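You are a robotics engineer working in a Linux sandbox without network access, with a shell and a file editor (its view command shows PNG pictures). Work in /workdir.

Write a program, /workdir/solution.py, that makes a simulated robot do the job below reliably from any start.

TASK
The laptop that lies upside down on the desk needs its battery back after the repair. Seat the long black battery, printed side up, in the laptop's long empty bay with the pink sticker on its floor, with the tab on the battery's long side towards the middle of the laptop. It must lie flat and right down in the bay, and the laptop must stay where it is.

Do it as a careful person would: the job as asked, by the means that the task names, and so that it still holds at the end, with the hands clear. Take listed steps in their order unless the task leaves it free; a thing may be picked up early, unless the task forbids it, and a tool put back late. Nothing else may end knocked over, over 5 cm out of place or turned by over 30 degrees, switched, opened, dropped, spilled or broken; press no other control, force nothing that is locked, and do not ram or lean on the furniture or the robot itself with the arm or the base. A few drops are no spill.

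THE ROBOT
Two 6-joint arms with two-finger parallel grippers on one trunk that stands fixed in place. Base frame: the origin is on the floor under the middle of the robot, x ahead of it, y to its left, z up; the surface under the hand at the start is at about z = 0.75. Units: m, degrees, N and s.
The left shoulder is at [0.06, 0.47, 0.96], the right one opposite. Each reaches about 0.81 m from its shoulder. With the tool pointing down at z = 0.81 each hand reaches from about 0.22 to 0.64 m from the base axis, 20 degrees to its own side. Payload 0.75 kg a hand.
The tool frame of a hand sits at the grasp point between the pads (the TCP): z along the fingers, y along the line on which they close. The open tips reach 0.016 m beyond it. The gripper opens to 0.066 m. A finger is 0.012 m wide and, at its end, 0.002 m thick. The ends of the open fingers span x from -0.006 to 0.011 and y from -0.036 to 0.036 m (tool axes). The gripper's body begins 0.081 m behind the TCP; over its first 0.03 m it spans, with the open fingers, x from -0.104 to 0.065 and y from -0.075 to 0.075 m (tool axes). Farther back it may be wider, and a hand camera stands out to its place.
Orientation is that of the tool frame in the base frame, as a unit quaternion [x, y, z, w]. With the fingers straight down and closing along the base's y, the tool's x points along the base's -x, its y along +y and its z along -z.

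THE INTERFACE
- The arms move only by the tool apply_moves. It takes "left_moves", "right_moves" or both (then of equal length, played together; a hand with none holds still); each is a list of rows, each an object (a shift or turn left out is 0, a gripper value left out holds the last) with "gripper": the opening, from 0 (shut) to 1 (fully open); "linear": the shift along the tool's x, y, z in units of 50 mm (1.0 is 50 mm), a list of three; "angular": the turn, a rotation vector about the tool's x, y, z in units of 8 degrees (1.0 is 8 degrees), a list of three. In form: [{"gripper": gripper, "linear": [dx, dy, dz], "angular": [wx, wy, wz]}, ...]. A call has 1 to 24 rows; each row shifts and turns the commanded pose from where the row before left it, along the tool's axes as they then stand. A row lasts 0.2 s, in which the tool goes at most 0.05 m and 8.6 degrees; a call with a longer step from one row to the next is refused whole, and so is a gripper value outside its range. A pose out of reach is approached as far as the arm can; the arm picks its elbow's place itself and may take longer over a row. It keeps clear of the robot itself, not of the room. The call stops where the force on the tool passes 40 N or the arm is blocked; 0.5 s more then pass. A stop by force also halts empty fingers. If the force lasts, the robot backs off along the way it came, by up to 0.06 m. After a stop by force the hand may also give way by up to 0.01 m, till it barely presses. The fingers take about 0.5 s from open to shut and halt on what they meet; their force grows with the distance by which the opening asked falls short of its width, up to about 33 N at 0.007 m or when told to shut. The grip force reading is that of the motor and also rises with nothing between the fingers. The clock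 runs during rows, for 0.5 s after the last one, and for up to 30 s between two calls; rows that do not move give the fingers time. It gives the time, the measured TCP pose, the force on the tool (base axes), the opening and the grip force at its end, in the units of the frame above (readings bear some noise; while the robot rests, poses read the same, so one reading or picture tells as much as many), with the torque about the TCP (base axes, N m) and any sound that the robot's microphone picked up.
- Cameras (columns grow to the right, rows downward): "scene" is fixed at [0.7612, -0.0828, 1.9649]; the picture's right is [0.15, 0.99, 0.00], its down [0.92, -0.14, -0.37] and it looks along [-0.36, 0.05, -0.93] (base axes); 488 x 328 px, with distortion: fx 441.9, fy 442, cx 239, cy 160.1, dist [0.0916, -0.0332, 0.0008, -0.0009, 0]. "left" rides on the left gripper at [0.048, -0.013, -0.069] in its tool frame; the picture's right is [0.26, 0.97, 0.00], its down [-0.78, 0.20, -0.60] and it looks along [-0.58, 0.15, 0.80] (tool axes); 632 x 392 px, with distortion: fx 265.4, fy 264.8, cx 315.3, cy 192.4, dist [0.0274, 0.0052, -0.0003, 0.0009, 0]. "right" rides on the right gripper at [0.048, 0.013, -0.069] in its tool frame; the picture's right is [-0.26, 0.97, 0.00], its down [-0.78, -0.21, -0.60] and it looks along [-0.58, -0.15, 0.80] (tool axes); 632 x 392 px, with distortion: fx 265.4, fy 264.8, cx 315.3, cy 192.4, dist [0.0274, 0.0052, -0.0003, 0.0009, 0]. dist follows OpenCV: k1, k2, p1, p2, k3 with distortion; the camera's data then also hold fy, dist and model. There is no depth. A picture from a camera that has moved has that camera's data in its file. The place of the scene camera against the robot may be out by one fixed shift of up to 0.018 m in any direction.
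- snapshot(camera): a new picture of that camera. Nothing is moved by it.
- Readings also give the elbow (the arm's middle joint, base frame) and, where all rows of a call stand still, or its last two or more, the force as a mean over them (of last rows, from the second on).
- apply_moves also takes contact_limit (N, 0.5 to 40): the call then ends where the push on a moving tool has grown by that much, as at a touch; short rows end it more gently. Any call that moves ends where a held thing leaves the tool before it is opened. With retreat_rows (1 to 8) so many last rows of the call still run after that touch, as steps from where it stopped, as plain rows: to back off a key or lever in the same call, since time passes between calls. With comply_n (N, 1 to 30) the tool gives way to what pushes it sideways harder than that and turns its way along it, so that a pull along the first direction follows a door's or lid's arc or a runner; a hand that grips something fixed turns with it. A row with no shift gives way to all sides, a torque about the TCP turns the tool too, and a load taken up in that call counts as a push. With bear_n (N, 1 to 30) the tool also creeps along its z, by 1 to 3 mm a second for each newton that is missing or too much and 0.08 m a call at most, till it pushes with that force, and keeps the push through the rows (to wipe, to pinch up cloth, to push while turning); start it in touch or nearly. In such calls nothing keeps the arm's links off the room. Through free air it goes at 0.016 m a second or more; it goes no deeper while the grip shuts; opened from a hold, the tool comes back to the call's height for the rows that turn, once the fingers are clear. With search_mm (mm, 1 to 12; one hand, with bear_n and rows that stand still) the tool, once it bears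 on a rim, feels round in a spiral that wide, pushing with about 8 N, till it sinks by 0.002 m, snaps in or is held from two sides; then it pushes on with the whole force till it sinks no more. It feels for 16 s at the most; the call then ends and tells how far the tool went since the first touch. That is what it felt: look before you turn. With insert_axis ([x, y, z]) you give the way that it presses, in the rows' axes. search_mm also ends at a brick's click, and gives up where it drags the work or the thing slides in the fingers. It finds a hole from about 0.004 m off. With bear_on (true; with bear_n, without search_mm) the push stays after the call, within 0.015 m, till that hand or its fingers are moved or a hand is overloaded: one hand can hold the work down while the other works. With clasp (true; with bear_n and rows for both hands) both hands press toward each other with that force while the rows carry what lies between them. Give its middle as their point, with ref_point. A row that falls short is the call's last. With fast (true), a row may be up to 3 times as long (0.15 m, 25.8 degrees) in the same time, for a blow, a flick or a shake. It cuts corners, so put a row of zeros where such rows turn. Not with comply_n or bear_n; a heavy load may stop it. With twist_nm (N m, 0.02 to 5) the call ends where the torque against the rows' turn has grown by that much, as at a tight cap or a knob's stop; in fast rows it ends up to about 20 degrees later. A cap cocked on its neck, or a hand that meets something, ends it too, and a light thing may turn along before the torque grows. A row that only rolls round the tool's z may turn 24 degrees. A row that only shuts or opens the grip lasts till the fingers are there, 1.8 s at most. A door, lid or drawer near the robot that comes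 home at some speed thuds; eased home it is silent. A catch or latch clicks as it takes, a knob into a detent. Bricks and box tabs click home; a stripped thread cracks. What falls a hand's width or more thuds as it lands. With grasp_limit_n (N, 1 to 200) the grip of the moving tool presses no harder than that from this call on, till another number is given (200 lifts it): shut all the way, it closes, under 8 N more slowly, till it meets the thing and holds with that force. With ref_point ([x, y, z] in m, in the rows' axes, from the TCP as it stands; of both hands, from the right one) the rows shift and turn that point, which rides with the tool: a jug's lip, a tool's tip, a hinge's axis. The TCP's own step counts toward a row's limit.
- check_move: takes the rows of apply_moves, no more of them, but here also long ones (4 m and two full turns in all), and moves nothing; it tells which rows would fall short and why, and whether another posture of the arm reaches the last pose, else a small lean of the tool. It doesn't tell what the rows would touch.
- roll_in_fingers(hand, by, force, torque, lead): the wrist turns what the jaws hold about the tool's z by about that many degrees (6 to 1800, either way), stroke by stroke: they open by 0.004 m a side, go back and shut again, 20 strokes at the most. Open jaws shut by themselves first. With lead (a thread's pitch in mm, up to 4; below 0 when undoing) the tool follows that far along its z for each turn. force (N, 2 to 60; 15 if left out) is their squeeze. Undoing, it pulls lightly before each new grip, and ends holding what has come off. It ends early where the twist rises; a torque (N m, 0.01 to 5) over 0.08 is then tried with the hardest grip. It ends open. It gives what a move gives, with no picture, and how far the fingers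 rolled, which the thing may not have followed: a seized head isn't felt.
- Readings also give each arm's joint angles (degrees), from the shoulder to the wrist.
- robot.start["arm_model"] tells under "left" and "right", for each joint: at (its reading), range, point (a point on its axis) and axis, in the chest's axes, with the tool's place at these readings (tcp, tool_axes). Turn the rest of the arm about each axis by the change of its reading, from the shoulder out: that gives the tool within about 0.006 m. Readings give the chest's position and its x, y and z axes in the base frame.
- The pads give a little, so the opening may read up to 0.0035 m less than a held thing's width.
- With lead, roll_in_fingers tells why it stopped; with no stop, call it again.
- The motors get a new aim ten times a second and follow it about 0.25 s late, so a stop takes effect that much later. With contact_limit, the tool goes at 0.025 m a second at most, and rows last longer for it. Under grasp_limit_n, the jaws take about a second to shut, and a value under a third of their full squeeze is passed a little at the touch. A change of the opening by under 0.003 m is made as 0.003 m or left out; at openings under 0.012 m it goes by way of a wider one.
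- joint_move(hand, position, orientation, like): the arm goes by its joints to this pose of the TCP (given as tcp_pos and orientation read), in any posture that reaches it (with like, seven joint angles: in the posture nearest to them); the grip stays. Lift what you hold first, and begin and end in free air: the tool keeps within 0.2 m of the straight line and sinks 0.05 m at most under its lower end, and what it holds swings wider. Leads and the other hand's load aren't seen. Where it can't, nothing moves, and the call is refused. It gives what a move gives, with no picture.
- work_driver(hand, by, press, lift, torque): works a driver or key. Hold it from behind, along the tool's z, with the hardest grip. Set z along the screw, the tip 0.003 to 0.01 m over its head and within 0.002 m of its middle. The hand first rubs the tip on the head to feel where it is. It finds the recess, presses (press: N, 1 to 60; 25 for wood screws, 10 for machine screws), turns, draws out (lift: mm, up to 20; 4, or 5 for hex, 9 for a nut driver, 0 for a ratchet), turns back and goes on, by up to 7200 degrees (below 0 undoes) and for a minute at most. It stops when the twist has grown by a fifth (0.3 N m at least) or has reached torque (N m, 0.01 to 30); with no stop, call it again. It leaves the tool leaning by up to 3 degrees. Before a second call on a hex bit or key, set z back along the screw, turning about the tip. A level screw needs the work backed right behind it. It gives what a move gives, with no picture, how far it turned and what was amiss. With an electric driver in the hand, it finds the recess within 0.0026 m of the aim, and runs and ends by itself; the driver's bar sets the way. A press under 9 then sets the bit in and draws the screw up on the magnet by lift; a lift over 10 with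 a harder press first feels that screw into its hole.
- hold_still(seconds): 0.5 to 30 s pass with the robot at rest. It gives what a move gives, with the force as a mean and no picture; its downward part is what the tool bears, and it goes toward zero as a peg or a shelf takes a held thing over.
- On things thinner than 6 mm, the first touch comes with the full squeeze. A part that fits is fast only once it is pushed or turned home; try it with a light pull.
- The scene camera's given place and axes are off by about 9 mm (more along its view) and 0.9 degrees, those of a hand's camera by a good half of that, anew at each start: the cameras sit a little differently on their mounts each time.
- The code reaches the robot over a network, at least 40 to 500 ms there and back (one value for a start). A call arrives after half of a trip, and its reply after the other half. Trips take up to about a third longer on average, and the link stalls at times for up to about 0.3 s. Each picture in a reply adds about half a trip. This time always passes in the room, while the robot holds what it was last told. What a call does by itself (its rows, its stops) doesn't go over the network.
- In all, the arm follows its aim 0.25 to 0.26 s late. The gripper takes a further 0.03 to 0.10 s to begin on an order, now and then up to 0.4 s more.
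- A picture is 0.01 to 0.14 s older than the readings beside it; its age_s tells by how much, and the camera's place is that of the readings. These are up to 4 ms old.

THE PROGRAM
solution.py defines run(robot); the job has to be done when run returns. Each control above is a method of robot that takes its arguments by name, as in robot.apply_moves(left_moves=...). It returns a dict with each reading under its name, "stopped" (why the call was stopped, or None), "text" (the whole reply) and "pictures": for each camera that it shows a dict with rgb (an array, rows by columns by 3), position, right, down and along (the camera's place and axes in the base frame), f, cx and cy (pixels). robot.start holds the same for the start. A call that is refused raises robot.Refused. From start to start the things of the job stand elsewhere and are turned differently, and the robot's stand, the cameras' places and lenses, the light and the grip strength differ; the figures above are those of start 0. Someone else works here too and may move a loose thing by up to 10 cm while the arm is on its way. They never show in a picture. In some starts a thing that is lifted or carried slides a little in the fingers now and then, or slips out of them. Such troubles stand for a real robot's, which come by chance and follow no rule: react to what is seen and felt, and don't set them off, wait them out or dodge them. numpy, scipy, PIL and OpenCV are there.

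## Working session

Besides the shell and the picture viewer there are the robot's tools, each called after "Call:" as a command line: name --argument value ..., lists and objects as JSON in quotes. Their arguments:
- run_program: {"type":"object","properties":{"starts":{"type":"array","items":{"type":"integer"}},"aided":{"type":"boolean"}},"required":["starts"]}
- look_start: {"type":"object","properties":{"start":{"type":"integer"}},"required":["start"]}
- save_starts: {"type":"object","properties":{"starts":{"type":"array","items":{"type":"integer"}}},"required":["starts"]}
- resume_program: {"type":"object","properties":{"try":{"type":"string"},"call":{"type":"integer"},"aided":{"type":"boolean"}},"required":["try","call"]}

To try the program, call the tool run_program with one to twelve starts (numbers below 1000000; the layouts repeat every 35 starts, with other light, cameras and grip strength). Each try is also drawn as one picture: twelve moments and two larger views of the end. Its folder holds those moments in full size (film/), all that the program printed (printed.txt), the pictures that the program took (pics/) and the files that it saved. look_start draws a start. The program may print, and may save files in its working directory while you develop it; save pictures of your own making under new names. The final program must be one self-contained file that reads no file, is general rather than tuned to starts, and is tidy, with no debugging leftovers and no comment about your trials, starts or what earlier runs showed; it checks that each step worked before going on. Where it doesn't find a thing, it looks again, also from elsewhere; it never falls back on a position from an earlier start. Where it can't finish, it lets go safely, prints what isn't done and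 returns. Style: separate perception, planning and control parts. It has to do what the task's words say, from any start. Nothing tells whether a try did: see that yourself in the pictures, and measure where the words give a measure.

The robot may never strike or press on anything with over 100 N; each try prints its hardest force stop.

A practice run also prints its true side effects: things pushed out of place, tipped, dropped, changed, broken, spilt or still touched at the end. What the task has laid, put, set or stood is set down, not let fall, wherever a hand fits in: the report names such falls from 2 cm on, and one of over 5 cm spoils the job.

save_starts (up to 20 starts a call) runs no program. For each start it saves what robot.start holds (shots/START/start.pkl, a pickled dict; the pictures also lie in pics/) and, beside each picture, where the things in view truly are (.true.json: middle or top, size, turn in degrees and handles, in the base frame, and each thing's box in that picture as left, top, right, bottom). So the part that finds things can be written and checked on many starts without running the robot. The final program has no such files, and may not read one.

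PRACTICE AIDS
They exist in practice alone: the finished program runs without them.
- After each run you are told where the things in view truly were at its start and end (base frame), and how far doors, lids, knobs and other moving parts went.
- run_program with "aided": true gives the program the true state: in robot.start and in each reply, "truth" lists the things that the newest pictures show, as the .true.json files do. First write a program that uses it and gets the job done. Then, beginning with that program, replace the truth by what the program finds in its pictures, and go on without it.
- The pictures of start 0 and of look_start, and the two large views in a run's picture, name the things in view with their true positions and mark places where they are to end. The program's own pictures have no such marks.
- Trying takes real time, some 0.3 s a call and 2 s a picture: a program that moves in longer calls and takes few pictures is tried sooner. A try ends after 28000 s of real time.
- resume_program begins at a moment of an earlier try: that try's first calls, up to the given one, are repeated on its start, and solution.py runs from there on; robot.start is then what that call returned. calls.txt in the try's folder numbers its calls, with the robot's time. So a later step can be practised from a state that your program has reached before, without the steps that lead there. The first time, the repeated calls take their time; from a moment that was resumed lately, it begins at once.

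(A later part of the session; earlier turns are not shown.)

View /workdir/work/sc0.png

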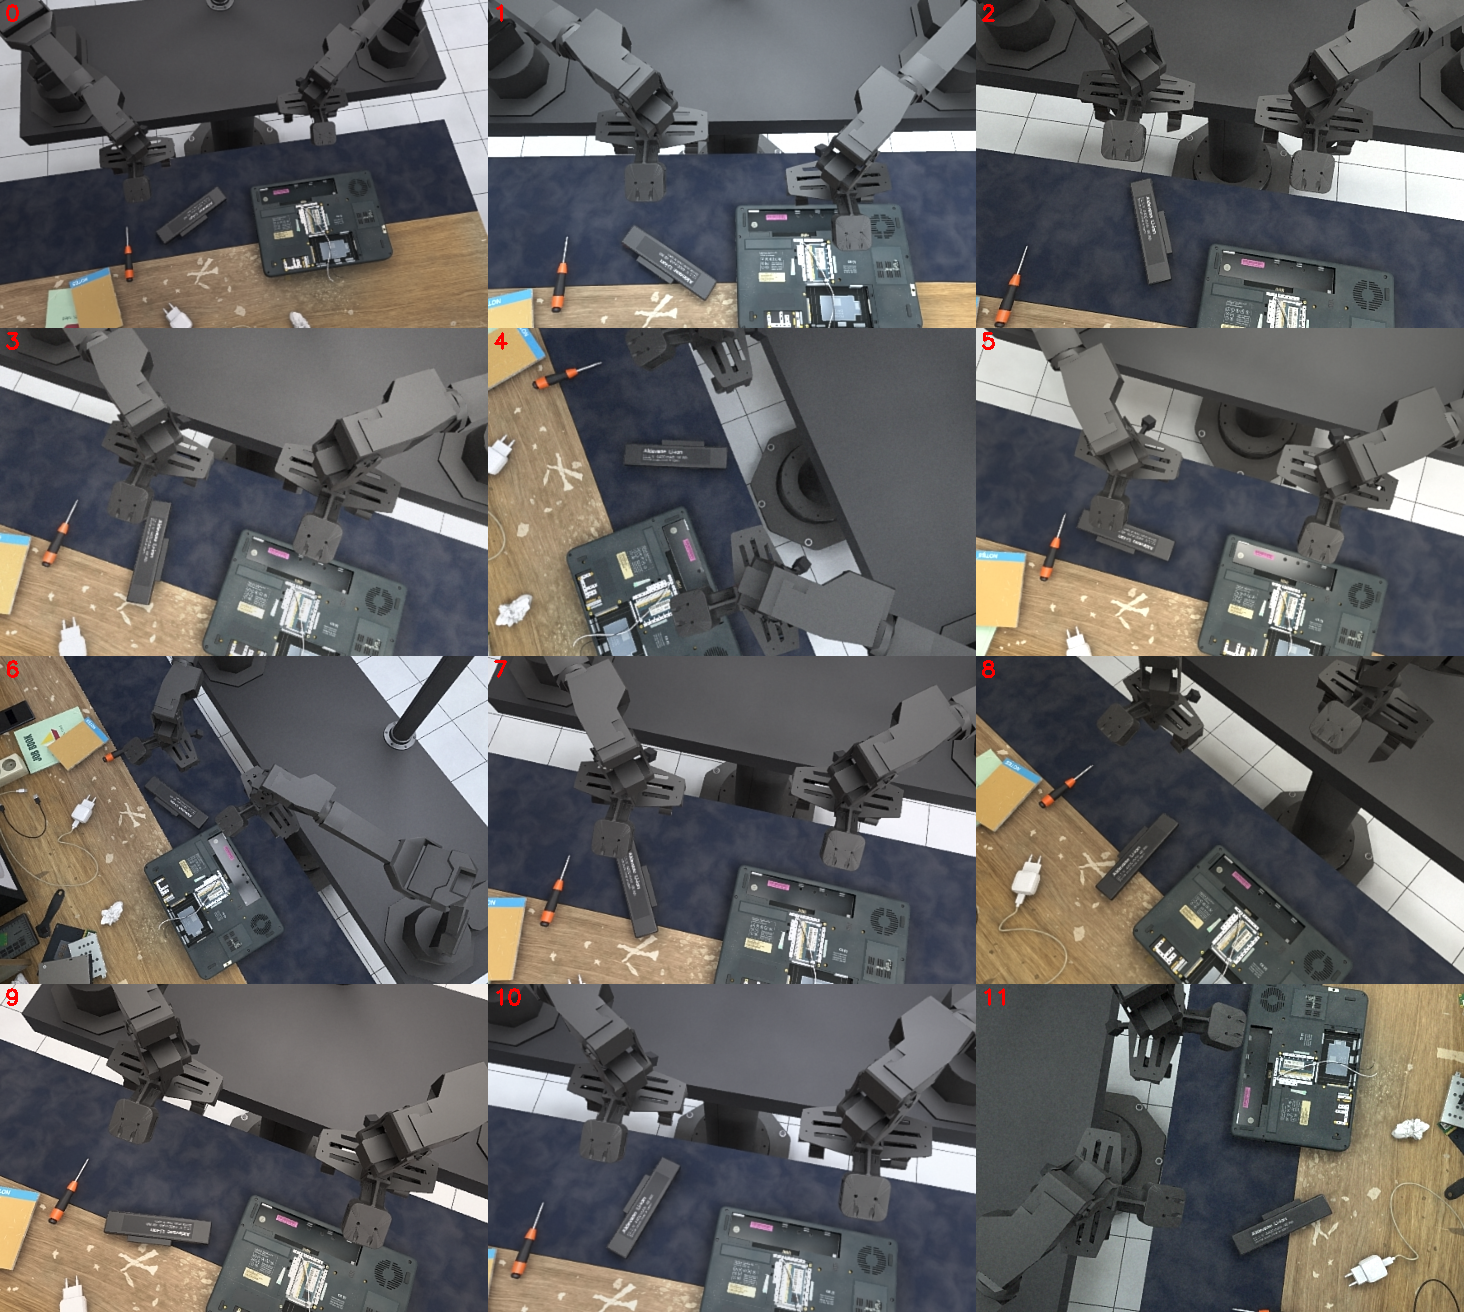

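View /workdir/work/sc1.png

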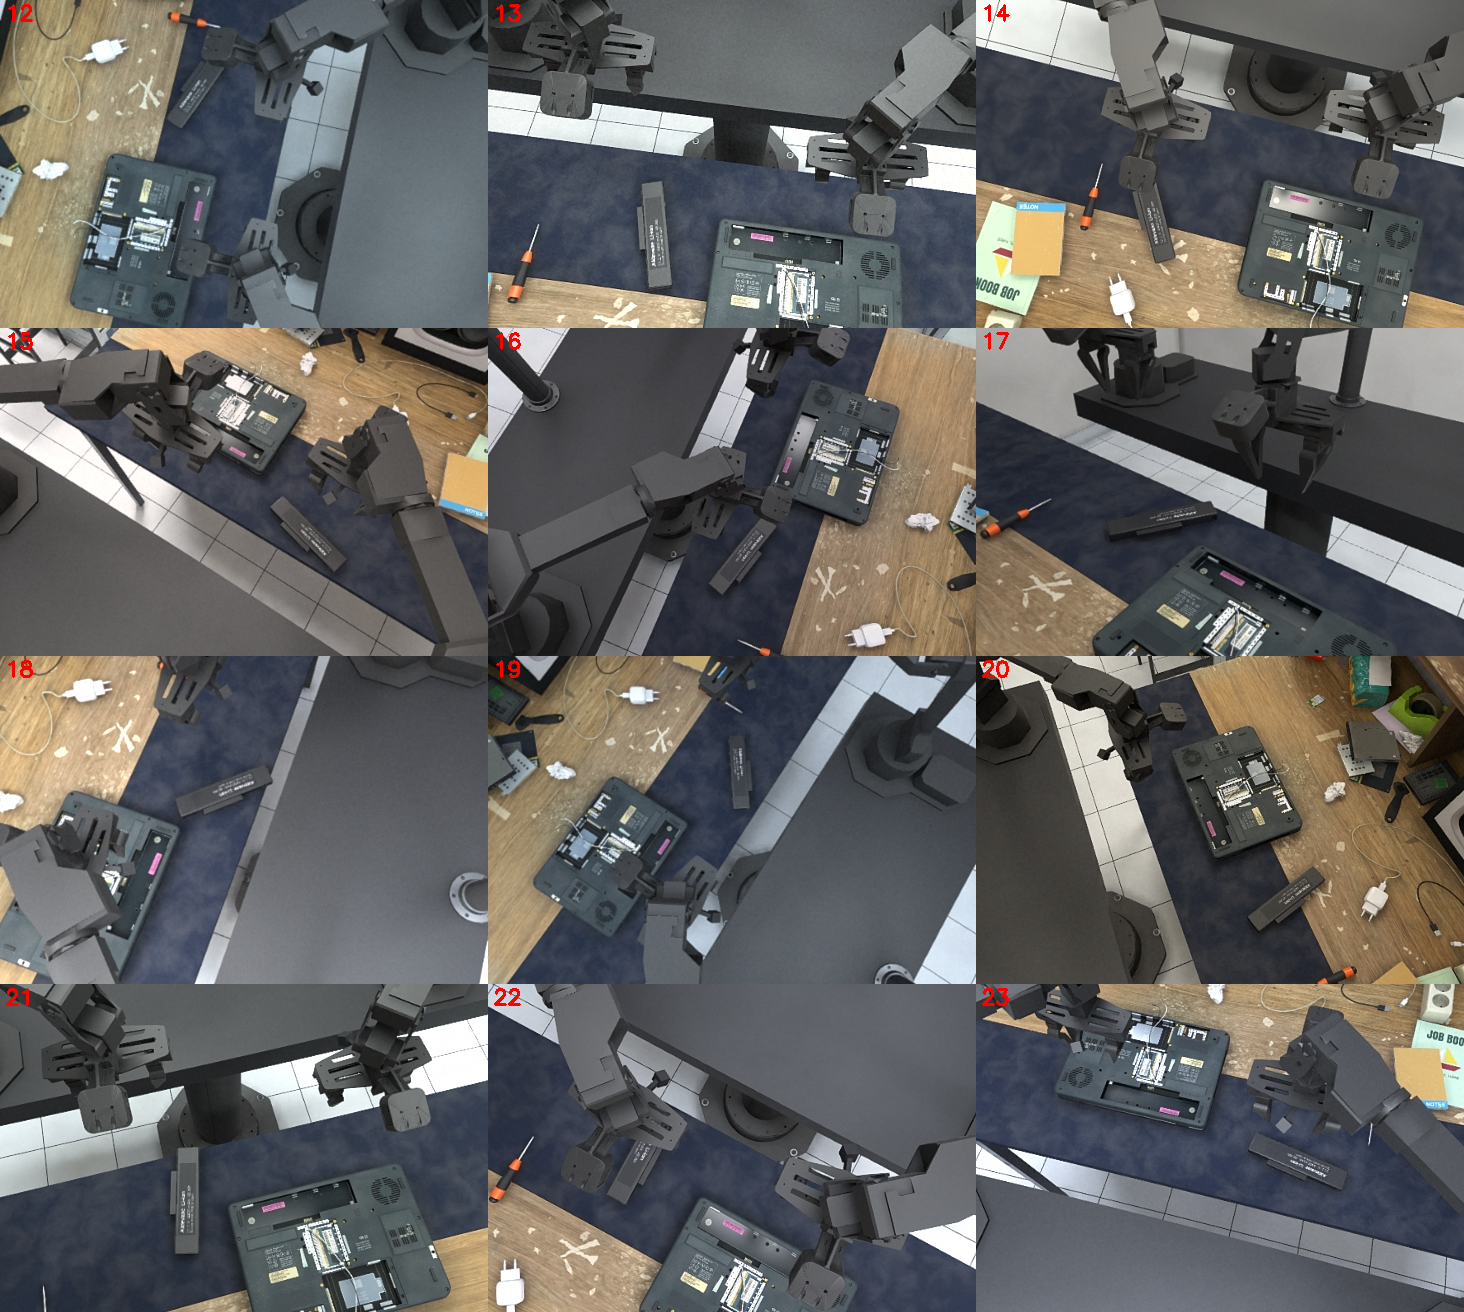

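View /workdir/work/sc2.png

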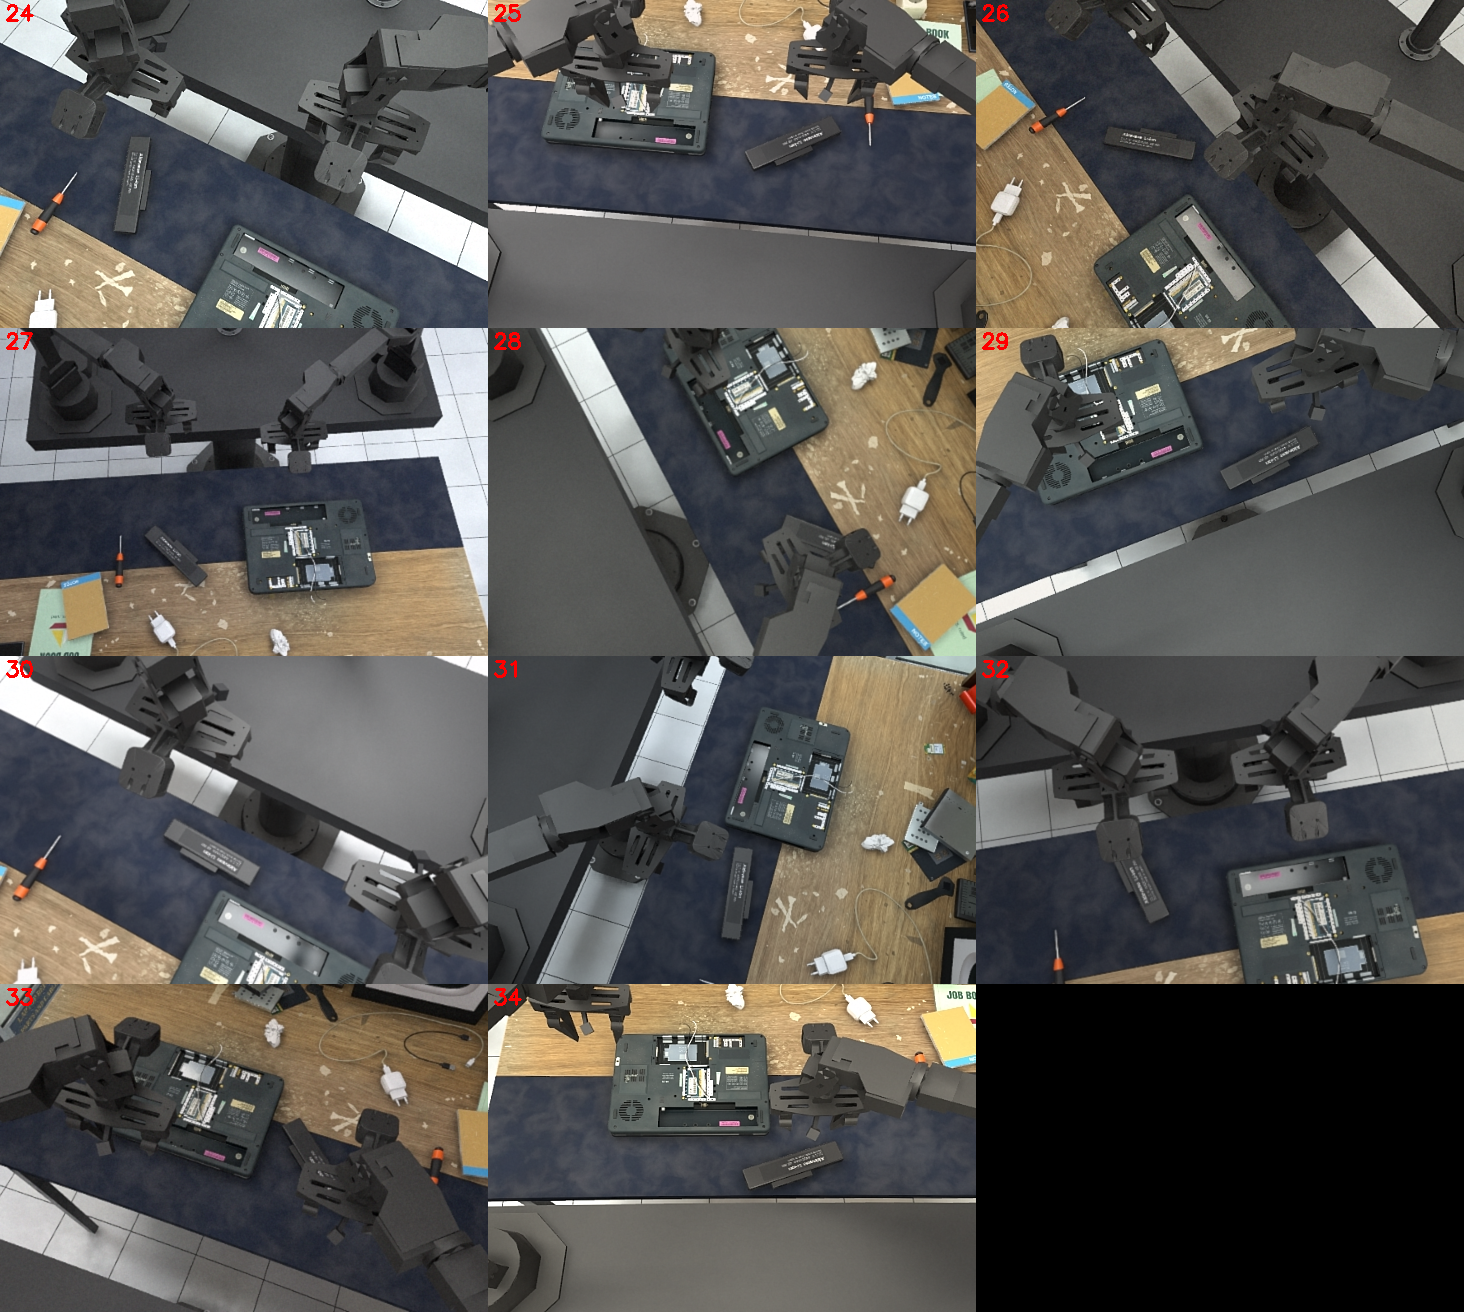

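```bash
cd /workdir; cat > solution.py <<'E'
import numpy as np, pickle, cv2
from scipy.spatial.transform import Rotation as Rot
np.set_printoptions(precision=4,suppress=True,linewidth=200)
def down(yaw,pitch=0):
    return Rot.from_euler('z',yaw,degrees=True).as_matrix()@np.diag([-1.,1,-1])@Rot.from_euler('y',pitch,degrees=True).as_matrix()
LOG=[]
class Arm:
    def __init__(s,robot,side):
        s.r=robot;s.side=side;s.last=robot.start
        s.p,s.R=s.meas()
    def meas(s):
        return np.array(s.last[s.side+'_tcp_pos']),Rot.from_quat(s.last[s.side+'_orientation']).as_matrix()
    def go(s,p,R,grip=None,step=0.04,ang=7,**kw):
        p=np.array(p,float)
        rv=Rot.from_matrix(s.R.T@R).as_rotvec()
        n=max(1,int(np.ceil(max(np.linalg.norm(p-s.p)/step,np.degrees(np.linalg.norm(rv))/ang))))
        rows=[];Rc=s.R.copy()
        for i in range(n):
            row={'linear':(Rc.T@(p-s.p)/n/0.05).tolist(),'angular':(np.degrees(rv)/n/8).tolist()}
            if grip is not None: row['gripper']=grip
            rows.append(row);Rc=Rc@Rot.from_rotvec(rv/n).as_matrix()
        for i in range(0,n,24):
            s.last=s.r.apply_moves(**{s.side+'_moves':rows[i:i+24]},**kw)
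        s.p,s.R=p,R
        mp,mR=s.meas()
        print(s.side,'cmd',p,'err',(mp-p)*1000,np.degrees(Rot.from_matrix(mR@R.T).as_rotvec()),s.last['stopped'],s.last[s.side+'_ft_force'],s.last[s.side+'_joint angles'],list(s.last['pictures']),s.last['time'])
        LOG.append(s.last)
def run(robot):
    T={t['name']:t for t in robot.start['truth']}
    b=T['laptop battery'];y=T['battery bay']
    R=Arm(robot,'right');L=Arm(robot,'left')
    R.go(R.p,R.R);R.go(R.p,R.R)
    print(R.last['text'])
    L.go([0.3,0.45,1.02],down(0))
    bc=np.array(b['centre']);yc=np.array(y['top'])
    R.go(bc+[0,0,0.15],down(b['yaw'],35))
    R.go(bc+[0,0,0.06],down(b['yaw'],0))
    R.go(bc+[0,0,0.05],down(b['yaw']+90,0))
    R.go(bc+[0,0,0.05],down(b['yaw']+180,0))
    R.go(bc+[0,0,0.15],down(b['yaw']+180,0))
    R.go(yc+[0,0,0.15],down(90,0))
    R.go(yc+[0,0,0.06],down(90,0))
    R.go(yc+[0,0,0.06],down(0,0))
    R.go(yc+[0,0,0.06],down(-90,0))
    R.go(yc+[0,0,0.15],down(0,0))
    R.go(yc+[0,0,0.15],down(0,30))
    pickle.dump(LOG,open('log.pkl','wb'))
E
```

```text
(no output)
```

Call:
run_program --starts '[0]' --aided true

```text
start 0: the program ran to its end; ended at 29 s after 14 calls; force stops 0; side effects: none; picture: runs/003_start0/film.png
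truly, at the start (base frame, m): laptop battery middle [0.452, -0.169, 0.759], turned -61.0 degrees; battery bay top [0.43, 0.128, 0.766], turned -90.0 degrees; case screw middle [0.406, 0.011, 0.777], turned -90.0 degrees; memory clip on the battery side middle [0.48, 0.17, 0.777], slid to 0.0 (shut 0.0, open 0.004); battery lock slider middle [0.461, 0.225, 0.777], slid to 0.0 (shut 0.0, open 0.006); blue memory module middle [0.515, 0.16, 0.775], turned -90.0 degrees; laptop middle [0.52, 0.168, 0.771], turned -90.0 degrees; cross head screwdriver middle [0.524, -0.35, 0.758], turned -90.0 degrees; laptop lid middle [0.52, 0.167, 0.754], turned to -0.0 degrees (shut 0.0, open 130.0); white antenna wire middle [0.574, 0.162, 0.782]; black antenna wire middle [0.578, 0.165, 0.782]; brown notebook cover middle [0.636, -0.435, 0.765], turned to -0.0 degrees (shut 0.0, open 180.0); brown notebook middle [0.636, -0.435, 0.761], turned -78.0 degrees; usb charger middle [0.704, -0.238, 0.764], turned 124.0 degrees; white usb plug middle [0.742, -0.213, 0.764], turned 124.0 degrees
truly, at the end (base frame, m): laptop battery middle [0.452, -0.169, 0.759], turned -61.0 degrees; battery bay top [0.43, 0.128, 0.766], turned -90.0 degrees; case screw middle [0.464, 0.004, 0.777], turned -90.0 degrees; case screw middle [0.406, 0.011, 0.777], turned -90.0 degrees; memory clip on the battery side middle [0.48, 0.17, 0.777], slid to 0.0 (shut 0.0, open 0.004); blue memory module middle [0.515, 0.16, 0.775], turned -90.0 degrees; laptop lid middle [0.52, 0.167, 0.754], turned to -0.0 degrees (shut 0.0, open 130.0); white antenna wire middle [0.574, 0.162, 0.782]; black antenna wire middle [0.578, 0.165, 0.782]; laptop middle [0.52, 0.168, 0.771], turned -90.0 degrees; battery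 lock slider middle [0.461, 0.225, 0.777], slid to 0.0 (shut 0.0, open 0.006); crumpled tissue middle [0.767, 0.065, 0.76]; usb charger middle [0.704, -0.238, 0.764], turned 124.0 degrees; cross head screwdriver middle [0.524, -0.35, 0.758], turned -90.0 degrees
truly, parts that move: memory clip on the battery side slides from 0 (shut) to 4 (open) mm: 0 at the start, 0 to 0 on the way, 0 at the end; battery lock slider slides from 0 (shut) to 6 (open) mm: 0 at the start, 0 to 0 on the way, 0 at the end; laptop lid turns from 0 (shut) to 130 (open) degrees: -0 at the start, -0 to -0 on the way, -0 at the end; brown notebook cover turns from 0 (shut) to 180 (open) degrees: -0 at the start, -0 to -0 on the way, -0 at the end
 -0.03]
left_grip_width: 0.0659
left_gripper_force: 0.1
left_joint angles: [51.3, 14.1, 0.0, 80.7, 0.0, 85.7, 51.3]
left_elbow: [0.142, 0.368, 1.2359]
right_tcp_pos: [0.3938, -0.241, 1.0211]
right_orientation: [-0.001, 1.0, -0.004, -0.003]
right_ft_force: [6.3, 4.2, 3.7]
right_mean force: [6.72, 4.82, 4.74]
right_moment: [-0.24, 0.28, -0.03]
right_grip_width: 0.0659
right_gripper_force: 0.0
right_joint angles: [34.5, 9.4, 0.0, 85.5, -0.1, 85.6, 34.3]
right_elbow: [0.1491, -0.4092, 1.2459]
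right joints allow a turn about the tool's z of: [140.0, -210.0]
chest position: [-0.0, 0.0, 0.96]
chest axes: [[1.0, 0.0, 0.0], [0.0, 1.0, 0.0], [0.0, 0.0, 1.0]]
left cmd [0.3  0.45 1.02] err [ 2.4 -2.6 -1.6] [-0.573   0.2292  0.    ] None [11.4, -2.2, 1.8] [4.8, -21.2, 0.0, 119.4, 0.6, 82.0, 4.6] [] 3.8
right cmd [ 0.452 -0.169  0.909] err [0.9 0.5 6.2] [ 0.1796 -1.0494  0.5687] None [0.2, 0.1, 4.7] [24.3, 31.7, 0.0, 78.6, 36.0, 75.5, 73.3] [] 6.5
right cmd [ 0.452 -0.169  0.819] err [-0.2 -1.3  3.7] [ 0.2732  0.238  -0.1809] None [-10.9, -8.5, 2.7] [37.3, 37.2, 0.0, 80.7, 0.5, 62.2, 98.2] [] 8.1
right cmd [ 0.452 -0.169  0.809] err [3.  1.2 6.4] [ 0.4514 -0.8301 -0.3994] None [3.0, 2.3, 4.5] [37.5, 38.0, 0.0, 80.8, -0.2, 60.4, 8.9] [] 11.3
right cmd [ 0.452 -0.169  0.809] err [1.8 0.4 4.1] [ 0.18   -0.3721 -0.4949] None [-4.0, -3.5, 3.7] [37.5, 38.2, 0.0, 80.8, -0.1, 60.6, -81.0] [] 14.5
right cmd [ 0.452 -0.169  0.909] err [ -1.2  -2.7 -18.2] [-1.1903  1.3662 -0.3378] None [0.8, -0.8, -7.3] [37.4, 32.6, 0.0, 74.8, -0.2, 74.4, -81.2] [] 15.7
right cmd [0.43  0.128 0.916] err [  13.9 -154.    -1.7] [ 0.1625 -0.6498 14.702 ] None [-9.6, -12.1, -1.1] [49.2, 61.1, 0.0, 17.2, -0.3, 101.3, -55.5] [] 17.2
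right cmd [0.43  0.128 0.826] err [  12.2 -154.7  -10.1] [-0.5686  0.2437 14.702 ] None [11.5, 12.9, 0.5] [49.3, 60.3, 0.0, 37.6, -0.3, 82.6, -55.3] [] 18.4
right cmd [0.43  0.128 0.826] err [  11.6 -153.8   -9.1] [-0.5744  0.1149 14.8182] None [0.4, 0.4, 0.0] [49.5, 60.3, 0.0, 37.4, -0.4, 82.8, 34.6] [] 21.6
right cmd [0.43  0.128 0.826] err [  11.6 -153.8   -9.3] [-0.6505  0.1626 15.2052] None [4.5, 5.2, -0.2] [49.5, 60.3, 0.0, 37.5, -0.4, 82.7, 124.3] [] 24.8
right cmd [0.43  0.128 0.916] err [  12.  -153.2   -2.5] [ 0.1149 -0.3448 14.25  ] None [-11.5, -13.0, -1.1] [49.4, 60.9, 0.0, 17.7, -0.2, 101.1, 35.0] [] 28.0
right cmd [0.43  0.128 0.916] err [  11.3 -154.2   -7. ] [  3.4234 -29.8412  14.1236] None [5.1, 7.0, 3.8] [49.4, 60.9, 0.0, 18.6, -0.2, 100.8, 34.9] [] 28.8
```

```bash
cd /workdir; python3 - <<'E'
s=open('solution.py').read()
i=s.index('def run')
s=s[:i].replace("        LOG.append(s.last)\n","    def snap(s,cam=None):\n        r=s.r.snapshot(camera=cam or s.side);LOG.append((s.last,r));return r\n")+'''def run(robot):
    T={t['name']:t for t in robot.start['truth']}
    b=T['laptop battery'];y=T['battery bay']
    R=Arm(robot,'right');L=Arm(robot,'left')
    bc=np.array(b['centre']);yc=np.array(y['top'])
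    R.go(bc+[0,0,0.15],down(b['yaw']+90,0));r=R.snap()
    print(r.keys(),r['text'])
    R.go(bc+[0,0,0.08],down(b['yaw']+90,0));R.snap()
    R.go(bc+[0,0,0.04],down(b['yaw']+90,0));R.snap()
    R.go(bc+[0,0,0.04],down(b['yaw']+180,0));R.snap()
    R.go(bc+[-0.03,-0.02,0.04],down(b['yaw']+90,0));R.snap()
    R.go(bc+[0.03,0.02,0.04],down(b['yaw']+180,0));
    R.go(bc+[0.03,0.02,0.04],down(b['yaw']+250,0));R.snap()
    R.go(bc+[0,-0.1,0.2],down(b['yaw']+180,0))
    L.go(yc+[0,0,0.15],down(0,0));L.snap()
    L.go(yc+[0,0,0.08],down(0,0));L.snap()
    L.go(yc+[0,0,0.04],down(0,0));L.snap()
    L.go(yc+[-0.04,0,0.04],down(0,0));L.snap()
    L.go(yc+[0,0,0.05],down(-90,0));L.snap()
    L.go(yc+[0,0,0.05],down(0,0))
    L.go(yc+[0,0,0.05],down(90,0));L.snap()
    L.go(yc+[0,0,0.05],down(0,0))
    L.go(yc+[0,0,0.05],down(-90,0))
    L.go(yc+[0.02,0,0.05],down(-180,0));L.snap()
    L.snap('scene')
    pickle.dump(LOG,open('log.pkl','wb'))
'''
open('solution.py','w').write(s)
E
```

```text
(no output)
```

Call:
run_program --starts '[0]' --aided true

```text
start 0: the program ran to its end; ended at 44 s after 32 calls; force stops 0; side effects: none; picture: runs/004_start0/film.png
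truly, at the start (base frame, m): laptop battery middle [0.452, -0.169, 0.759], turned -61.0 degrees; battery bay top [0.43, 0.128, 0.766], turned -90.0 degrees; case screw middle [0.406, 0.011, 0.777], turned -90.0 degrees; memory clip on the battery side middle [0.48, 0.17, 0.777], slid to 0.0 (shut 0.0, open 0.004); battery lock slider middle [0.461, 0.225, 0.777], slid to 0.0 (shut 0.0, open 0.006); blue memory module middle [0.515, 0.16, 0.775], turned -90.0 degrees; laptop middle [0.52, 0.168, 0.771], turned -90.0 degrees; cross head screwdriver middle [0.524, -0.35, 0.758], turned -90.0 degrees; laptop lid middle [0.52, 0.167, 0.754], turned to -0.0 degrees (shut 0.0, open 130.0); white antenna wire middle [0.574, 0.162, 0.782]; black antenna wire middle [0.578, 0.165, 0.782]; brown notebook cover middle [0.636, -0.435, 0.765], turned to -0.0 degrees (shut 0.0, open 180.0); brown notebook middle [0.636, -0.435, 0.761], turned -78.0 degrees; usb charger middle [0.704, -0.238, 0.764], turned 124.0 degrees; white usb plug middle [0.742, -0.213, 0.764], turned 124.0 degrees
truly, at the end (base frame, m): laptop battery middle [0.458, -0.222, 0.759], turned -61.0 degrees; battery bay top [0.43, 0.127, 0.766], turned -90.0 degrees; memory clip on the battery side middle [0.48, 0.17, 0.777], slid to 0.0 (shut 0.0, open 0.004); blue memory module middle [0.515, 0.159, 0.775], turned -90.0 degrees; laptop lid middle [0.519, 0.167, 0.754], turned to -0.0 degrees (shut 0.0, open 130.0); battery lock slider middle [0.461, 0.225, 0.777], slid to 0.0 (shut 0.0, open 0.006); laptop middle [0.52, 0.167, 0.771], turned -90.0 degrees; case screw middle [0.464, 0.004, 0.777], turned -90.0 degrees; white antenna wire middle [0.574, 0.162, 0.782]; black antenna wire middle [0.578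, 0.165, 0.782]; cross head screwdriver middle [0.524, -0.35, 0.758], turned -90.0 degrees; brown notebook cover middle [0.636, -0.435, 0.765], turned to -0.0 degrees (shut 0.0, open 180.0); brown notebook middle [0.636, -0.435, 0.761], turned -78.0 degrees; usb charger middle [0.704, -0.238, 0.764], turned 124.0 degrees; crumpled tissue middle [0.767, 0.065, 0.76]; green notebook cover middle [0.689, -0.485, 0.757], turned to -0.0 degrees (shut 0.0, open 180.0)
truly, parts that move: memory clip on the battery side slides from 0 (shut) to 4 (open) mm: 0 at the start, 0 to 0 on the way, 0 at the end; battery lock slider slides from 0 (shut) to 6 (open) mm: 0 at the start, 0 to 0 on the way, 0 at the end; laptop lid turns from 0 (shut) to 130 (open) degrees: -0 at the start, -0 to -0 on the way, -0 at the end; brown notebook cover turns from 0 (shut) to 180 (open) degrees: -0 at the start, -0 to -0 on the way, -0 at the end; green notebook cover turns from 0 (shut) to 180 (open) degrees: -0 at the start, -0 to -0 on the way, -0 at the end; memory clip on the disk side slides from 0 (shut) to 4 (open) mm: 0 at the start, 0 to 0 on the way, 0 at the end
52 -0.5798 -0.1489] None [2.3, 0.9, 4.3] [37.4, 35.1, 0.0, 79.6, 0.1, 64.7, 8.4] [] 2.9
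right cmd [ 0.452 -0.169  0.799] err [2.1 1.1 7. ] [ 0.5052 -0.5798 -0.1489] None [3.1, 2.1, 5.1] [37.4, 38.9, 0.0, 81.2, 0.1, 59.3, 8.4] [] 3.8
right cmd [ 0.452 -0.169  0.799] err [ 1.4 -0.2  3.9] [ 0.0812 -0.3138 -0.5934] None [-8.2, -5.5, 2.8] [37.5, 39.2, 0.0, 81.3, -0.2, 59.3, -80.8] [] 7.2
right cmd [ 0.422 -0.189  0.799] err [ -1.1  -2.3 -10.8] [-0.9814  1.0484 -0.0379] None [13.5, 10.5, -7.9] [37.8, 35.5, 0.0, 91.8, -0.2, 54.2, 8.8] [] 10.5
right cmd [ 0.482 -0.149  0.799] err [-0.6  0.   3.7] [-0.1569 -0.0406 -0.3379] None [-15.6, -11.6, 2.2] [37.4, 45.8, 0.0, 68.6, -0.2, 65.6, -81.3] [] 13.9
right cmd [ 0.482 -0.149  0.799] err [ 0.9 -0.1  3.1] [-0.0963 -0.2376 -0.7389] None [-4.3, -2.9, 3.4] [37.3, 46.0, 0.0, 68.4, -0.2, 65.5, -151.0] [] 16.7
right cmd [ 0.452 -0.269  0.959] err [  1.2   1.5 -11.1] [-0.4006  0.9013  0.4293] None [12.2, 7.0, -2.8] [27.2, 19.3, 0.0, 85.3, 0.0, 76.3, -92.2] [] 19.6
left cmd [0.43  0.128 0.916] err [-2.9  0.5  4.5] [ 0.2292  0.2292 -0.2292] None [-12.4, 12.0, -1.3] [42.9, 31.9, 0.0, 70.3, 0.0, 78.2, 42.6] [] 21.1
left cmd [0.43  0.128 0.846] err [ 1.7 -2.3  8.2] [-0.4584 -0.3438 -0.2292] None [1.9, -1.0, 4.3] [42.8, 36.5, 0.0, 75.3, 0.1, 67.6, 42.6] [] 22.2
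left cmd [0.43  0.128 0.806] err [ 2.2 -2.3  8.8] [-0.4584 -0.3438 -0.1146] None [2.8, -1.5, 5.5] [42.8, 39.9, 0.0, 77.3, 0.1, 62.3, 42.5] [] 23.2
left cmd [0.39  0.128 0.806] err [  0.7   2.6 -11.7] [ 1.1458  1.0313 -0.4583] None [12.5, -11.9, -5.6] [45.7, 37.6, 0.0, 86.3, 0.0, 57.7, 45.3] [] 24.1
left cmd [0.43  0.128 0.816] err [-1.1 -2.1  5. ] [-0.4859 -0.162   0.081 ] None [-13.4, 11.7, 1.1] [42.9, 38.9, 0.0, 77.9, 0.2, 62.7, -47.1] [] 27.5
left cmd [0.43  0.128 0.816] err [-0.2 -1.   4.7] [-0.1146 -0.1146 -0.4584] None [-10.0, 8.5, 1.9] [42.8, 39.2, 0.0, 77.4, 0.1, 63.3, 42.4] [] 30.8
left cmd [0.43  0.128 0.816] err [ 0.5 -1.1  4.2] [-0.1621 -0.1621 -0.4862] None [-3.6, 4.1, 2.0] [42.8, 39.3, 0.0, 77.4, 0.0, 63.0, 132.2] [] 34.0
left cmd [0.43  0.128 0.816] err [ 0.4 -0.3  3.9] [ 0.     -0.2292  0.2292] None [-0.5, 1.1, 1.5] [42.8, 39.3, 0.0, 77.4, -0.1, 63.2, 43.0] [] 37.5
left cmd [0.43  0.128 0.816] err [ 0.3 -0.1  3.5] [ 0.081  -0.2429  0.4049] None [-0.4, 1.9, 2.4] [42.8, 39.3, 0.0, 77.4, -0.2, 63.2, -46.7] [] 40.7
left cmd [0.45  0.128 0.816] err [-1.4 -1.1  4.3] [-0.3438 -0.2292  0.3438] None [-15.2, 11.8, 2.1] [41.4, 41.7, 0.0, 72.7, 0.1, 65.2, -138.3] [] 43.9
```

```bash
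cd /workdir; ls runs/004_start0 runs/004_start0/pics; head -c 1500 runs/004_start0/printed.txt; cat > work/mont.py <<'E'
import sys,cv2,numpy as np
out=sys.argv[1];cols=int(sys.argv[2]);sc=float(sys.argv[3]);fs=sys.argv[4:]
ims=[]
for f in fs:
    im=cv2.imread(f);im=cv2.resize(im,(int(632*sc),int(392*sc)),interpolation=cv2.INTER_CUBIC if sc>1 else cv2.INTER_AREA)
    cv2.putText(im,'/'.join(f.split('/')[-3:]).replace('pics/',''),(5,14),0,0.45,(0,255,255),1);ims.append(im)
while len(ims)%cols: ims.append(ims[0]*0)
cv2.imwrite(out,np.vstack([np.hstack(ims[i:i+cols]) for i in range(0,len(ims),cols)]))
E
python3 work/mont.py work/a.png 2 1 runs/004_start0/pics/*right.png; python3 work/mont.py work/b.png 2 1 runs/004_start0/pics/*left.png
```

```text
runs/004_start0:
calls.txt
film
film.png
log.pkl
pics
printed.txt
solution.py

runs/004_start0/pics:
000_left.json
000_left.png
000_right.json
000_right.png
000_scene.json
000_scene.png
002_right.json
002_right.png
004_right.json
004_right.png
006_right.json
006_right.png
009_right.json
009_right.png
011_right.json
011_right.png
015_right.json
015_right.png
019_left.json
019_left.png
021_left.json
021_left.png
023_left.json
023_left.png
025_left.json
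025_left.png
028_left.json
028_left.png
032_left.json
032_left.png
037_left.json
037_left.png
038_scene.json
038_scene.png
right cmd [ 0.452 -0.169  0.909] err [-1.9 -3.5  2.8] [-0.0574  0.2218 -0.2884] None [-13.5, -10.1, -1.1] [37.3, 30.0, 0.0, 75.1, 0.1, 75.1, 8.5] [] 1.7
dict_keys(['stopped', 'text', 'taken', 'truth', 'pictures']) taken
right cmd [ 0.452 -0.169  0.839] err [1.7 0.6 7.7] [ 0.5052 -0.5798 -0.1489] None [2.3, 0.9, 4.3] [37.4, 35.1, 0.0, 79.6, 0.1, 64.7, 8.4] [] 2.9
right cmd [ 0.452 -0.169  0.799] err [2.1 1.1 7. ] [ 0.5052 -0.5798 -0.1489] None [3.1, 2.1, 5.1] [37.4, 38.9, 0.0, 81.2, 0.1, 59.3, 8.4] [] 3.8
right cmd [ 0.452 -0.169  0.799] err [ 1.4 -0.2  3.9] [ 0.0812 -0.3138 -0.5934] None [-8.2, -5.5, 2.8] [37.5, 39.2, 0.0, 81.3, -0.2, 59.3, -80.8] [] 7.2
right cmd [ 0.422 -0.189  0.799] err [ -1.1  -2.3 -10.8] [-0.9814  1.0484 -0.0379] None [13.5, 10.5, -7.9] [37.8, 35.5, 0.0, 91.8, -0.2, 54.2, 8.8] [] 10.5
right cmd [ 0.482 -0.149  0.799] err [-0.6  0.   3.7] [-0.1569 -0.0406 -0.3379] None [-15.6, -11.6, 2.2] [37.4, 45.8, 0.0, 68.6, -0.2, 65.6, -81.3] [] 13.9
right cmd [ 0.482 -0.149  0.799] err [ 0.9 -0.1  3.1] [-0.0963 -0.2376 -0.7389] None [-4.3, -2.9, 3.4] [37.3, 46.0, 0.0, 68.4, -0.2, 65.5, -151.0] [] 16.7
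right cmd [ 0.452 -0.269  0.959] err [  1.2   1.5 -11.1] [-0.4006  0.9013  0.4293] None [12.2, 7.0, -2.8] [27.2, 19.3, 0.0, 85.3, 0.0, 76.3, -92.2] [] 19.6
left cmd [0.43  0.128 0.916] err [-2.9  0.5  4.5] [ 0.2292  0.2292 -0.2292] None [-12.4, 12.0, -1.3] [42.9, 31.9, 0.0, 70.3, 0.0, 78.2, 42.6] [] 21.1
left cmd [0.43  0.128 0.846] err [ 1.7 -2.3  8.2] [-0.4584 -0.34
```

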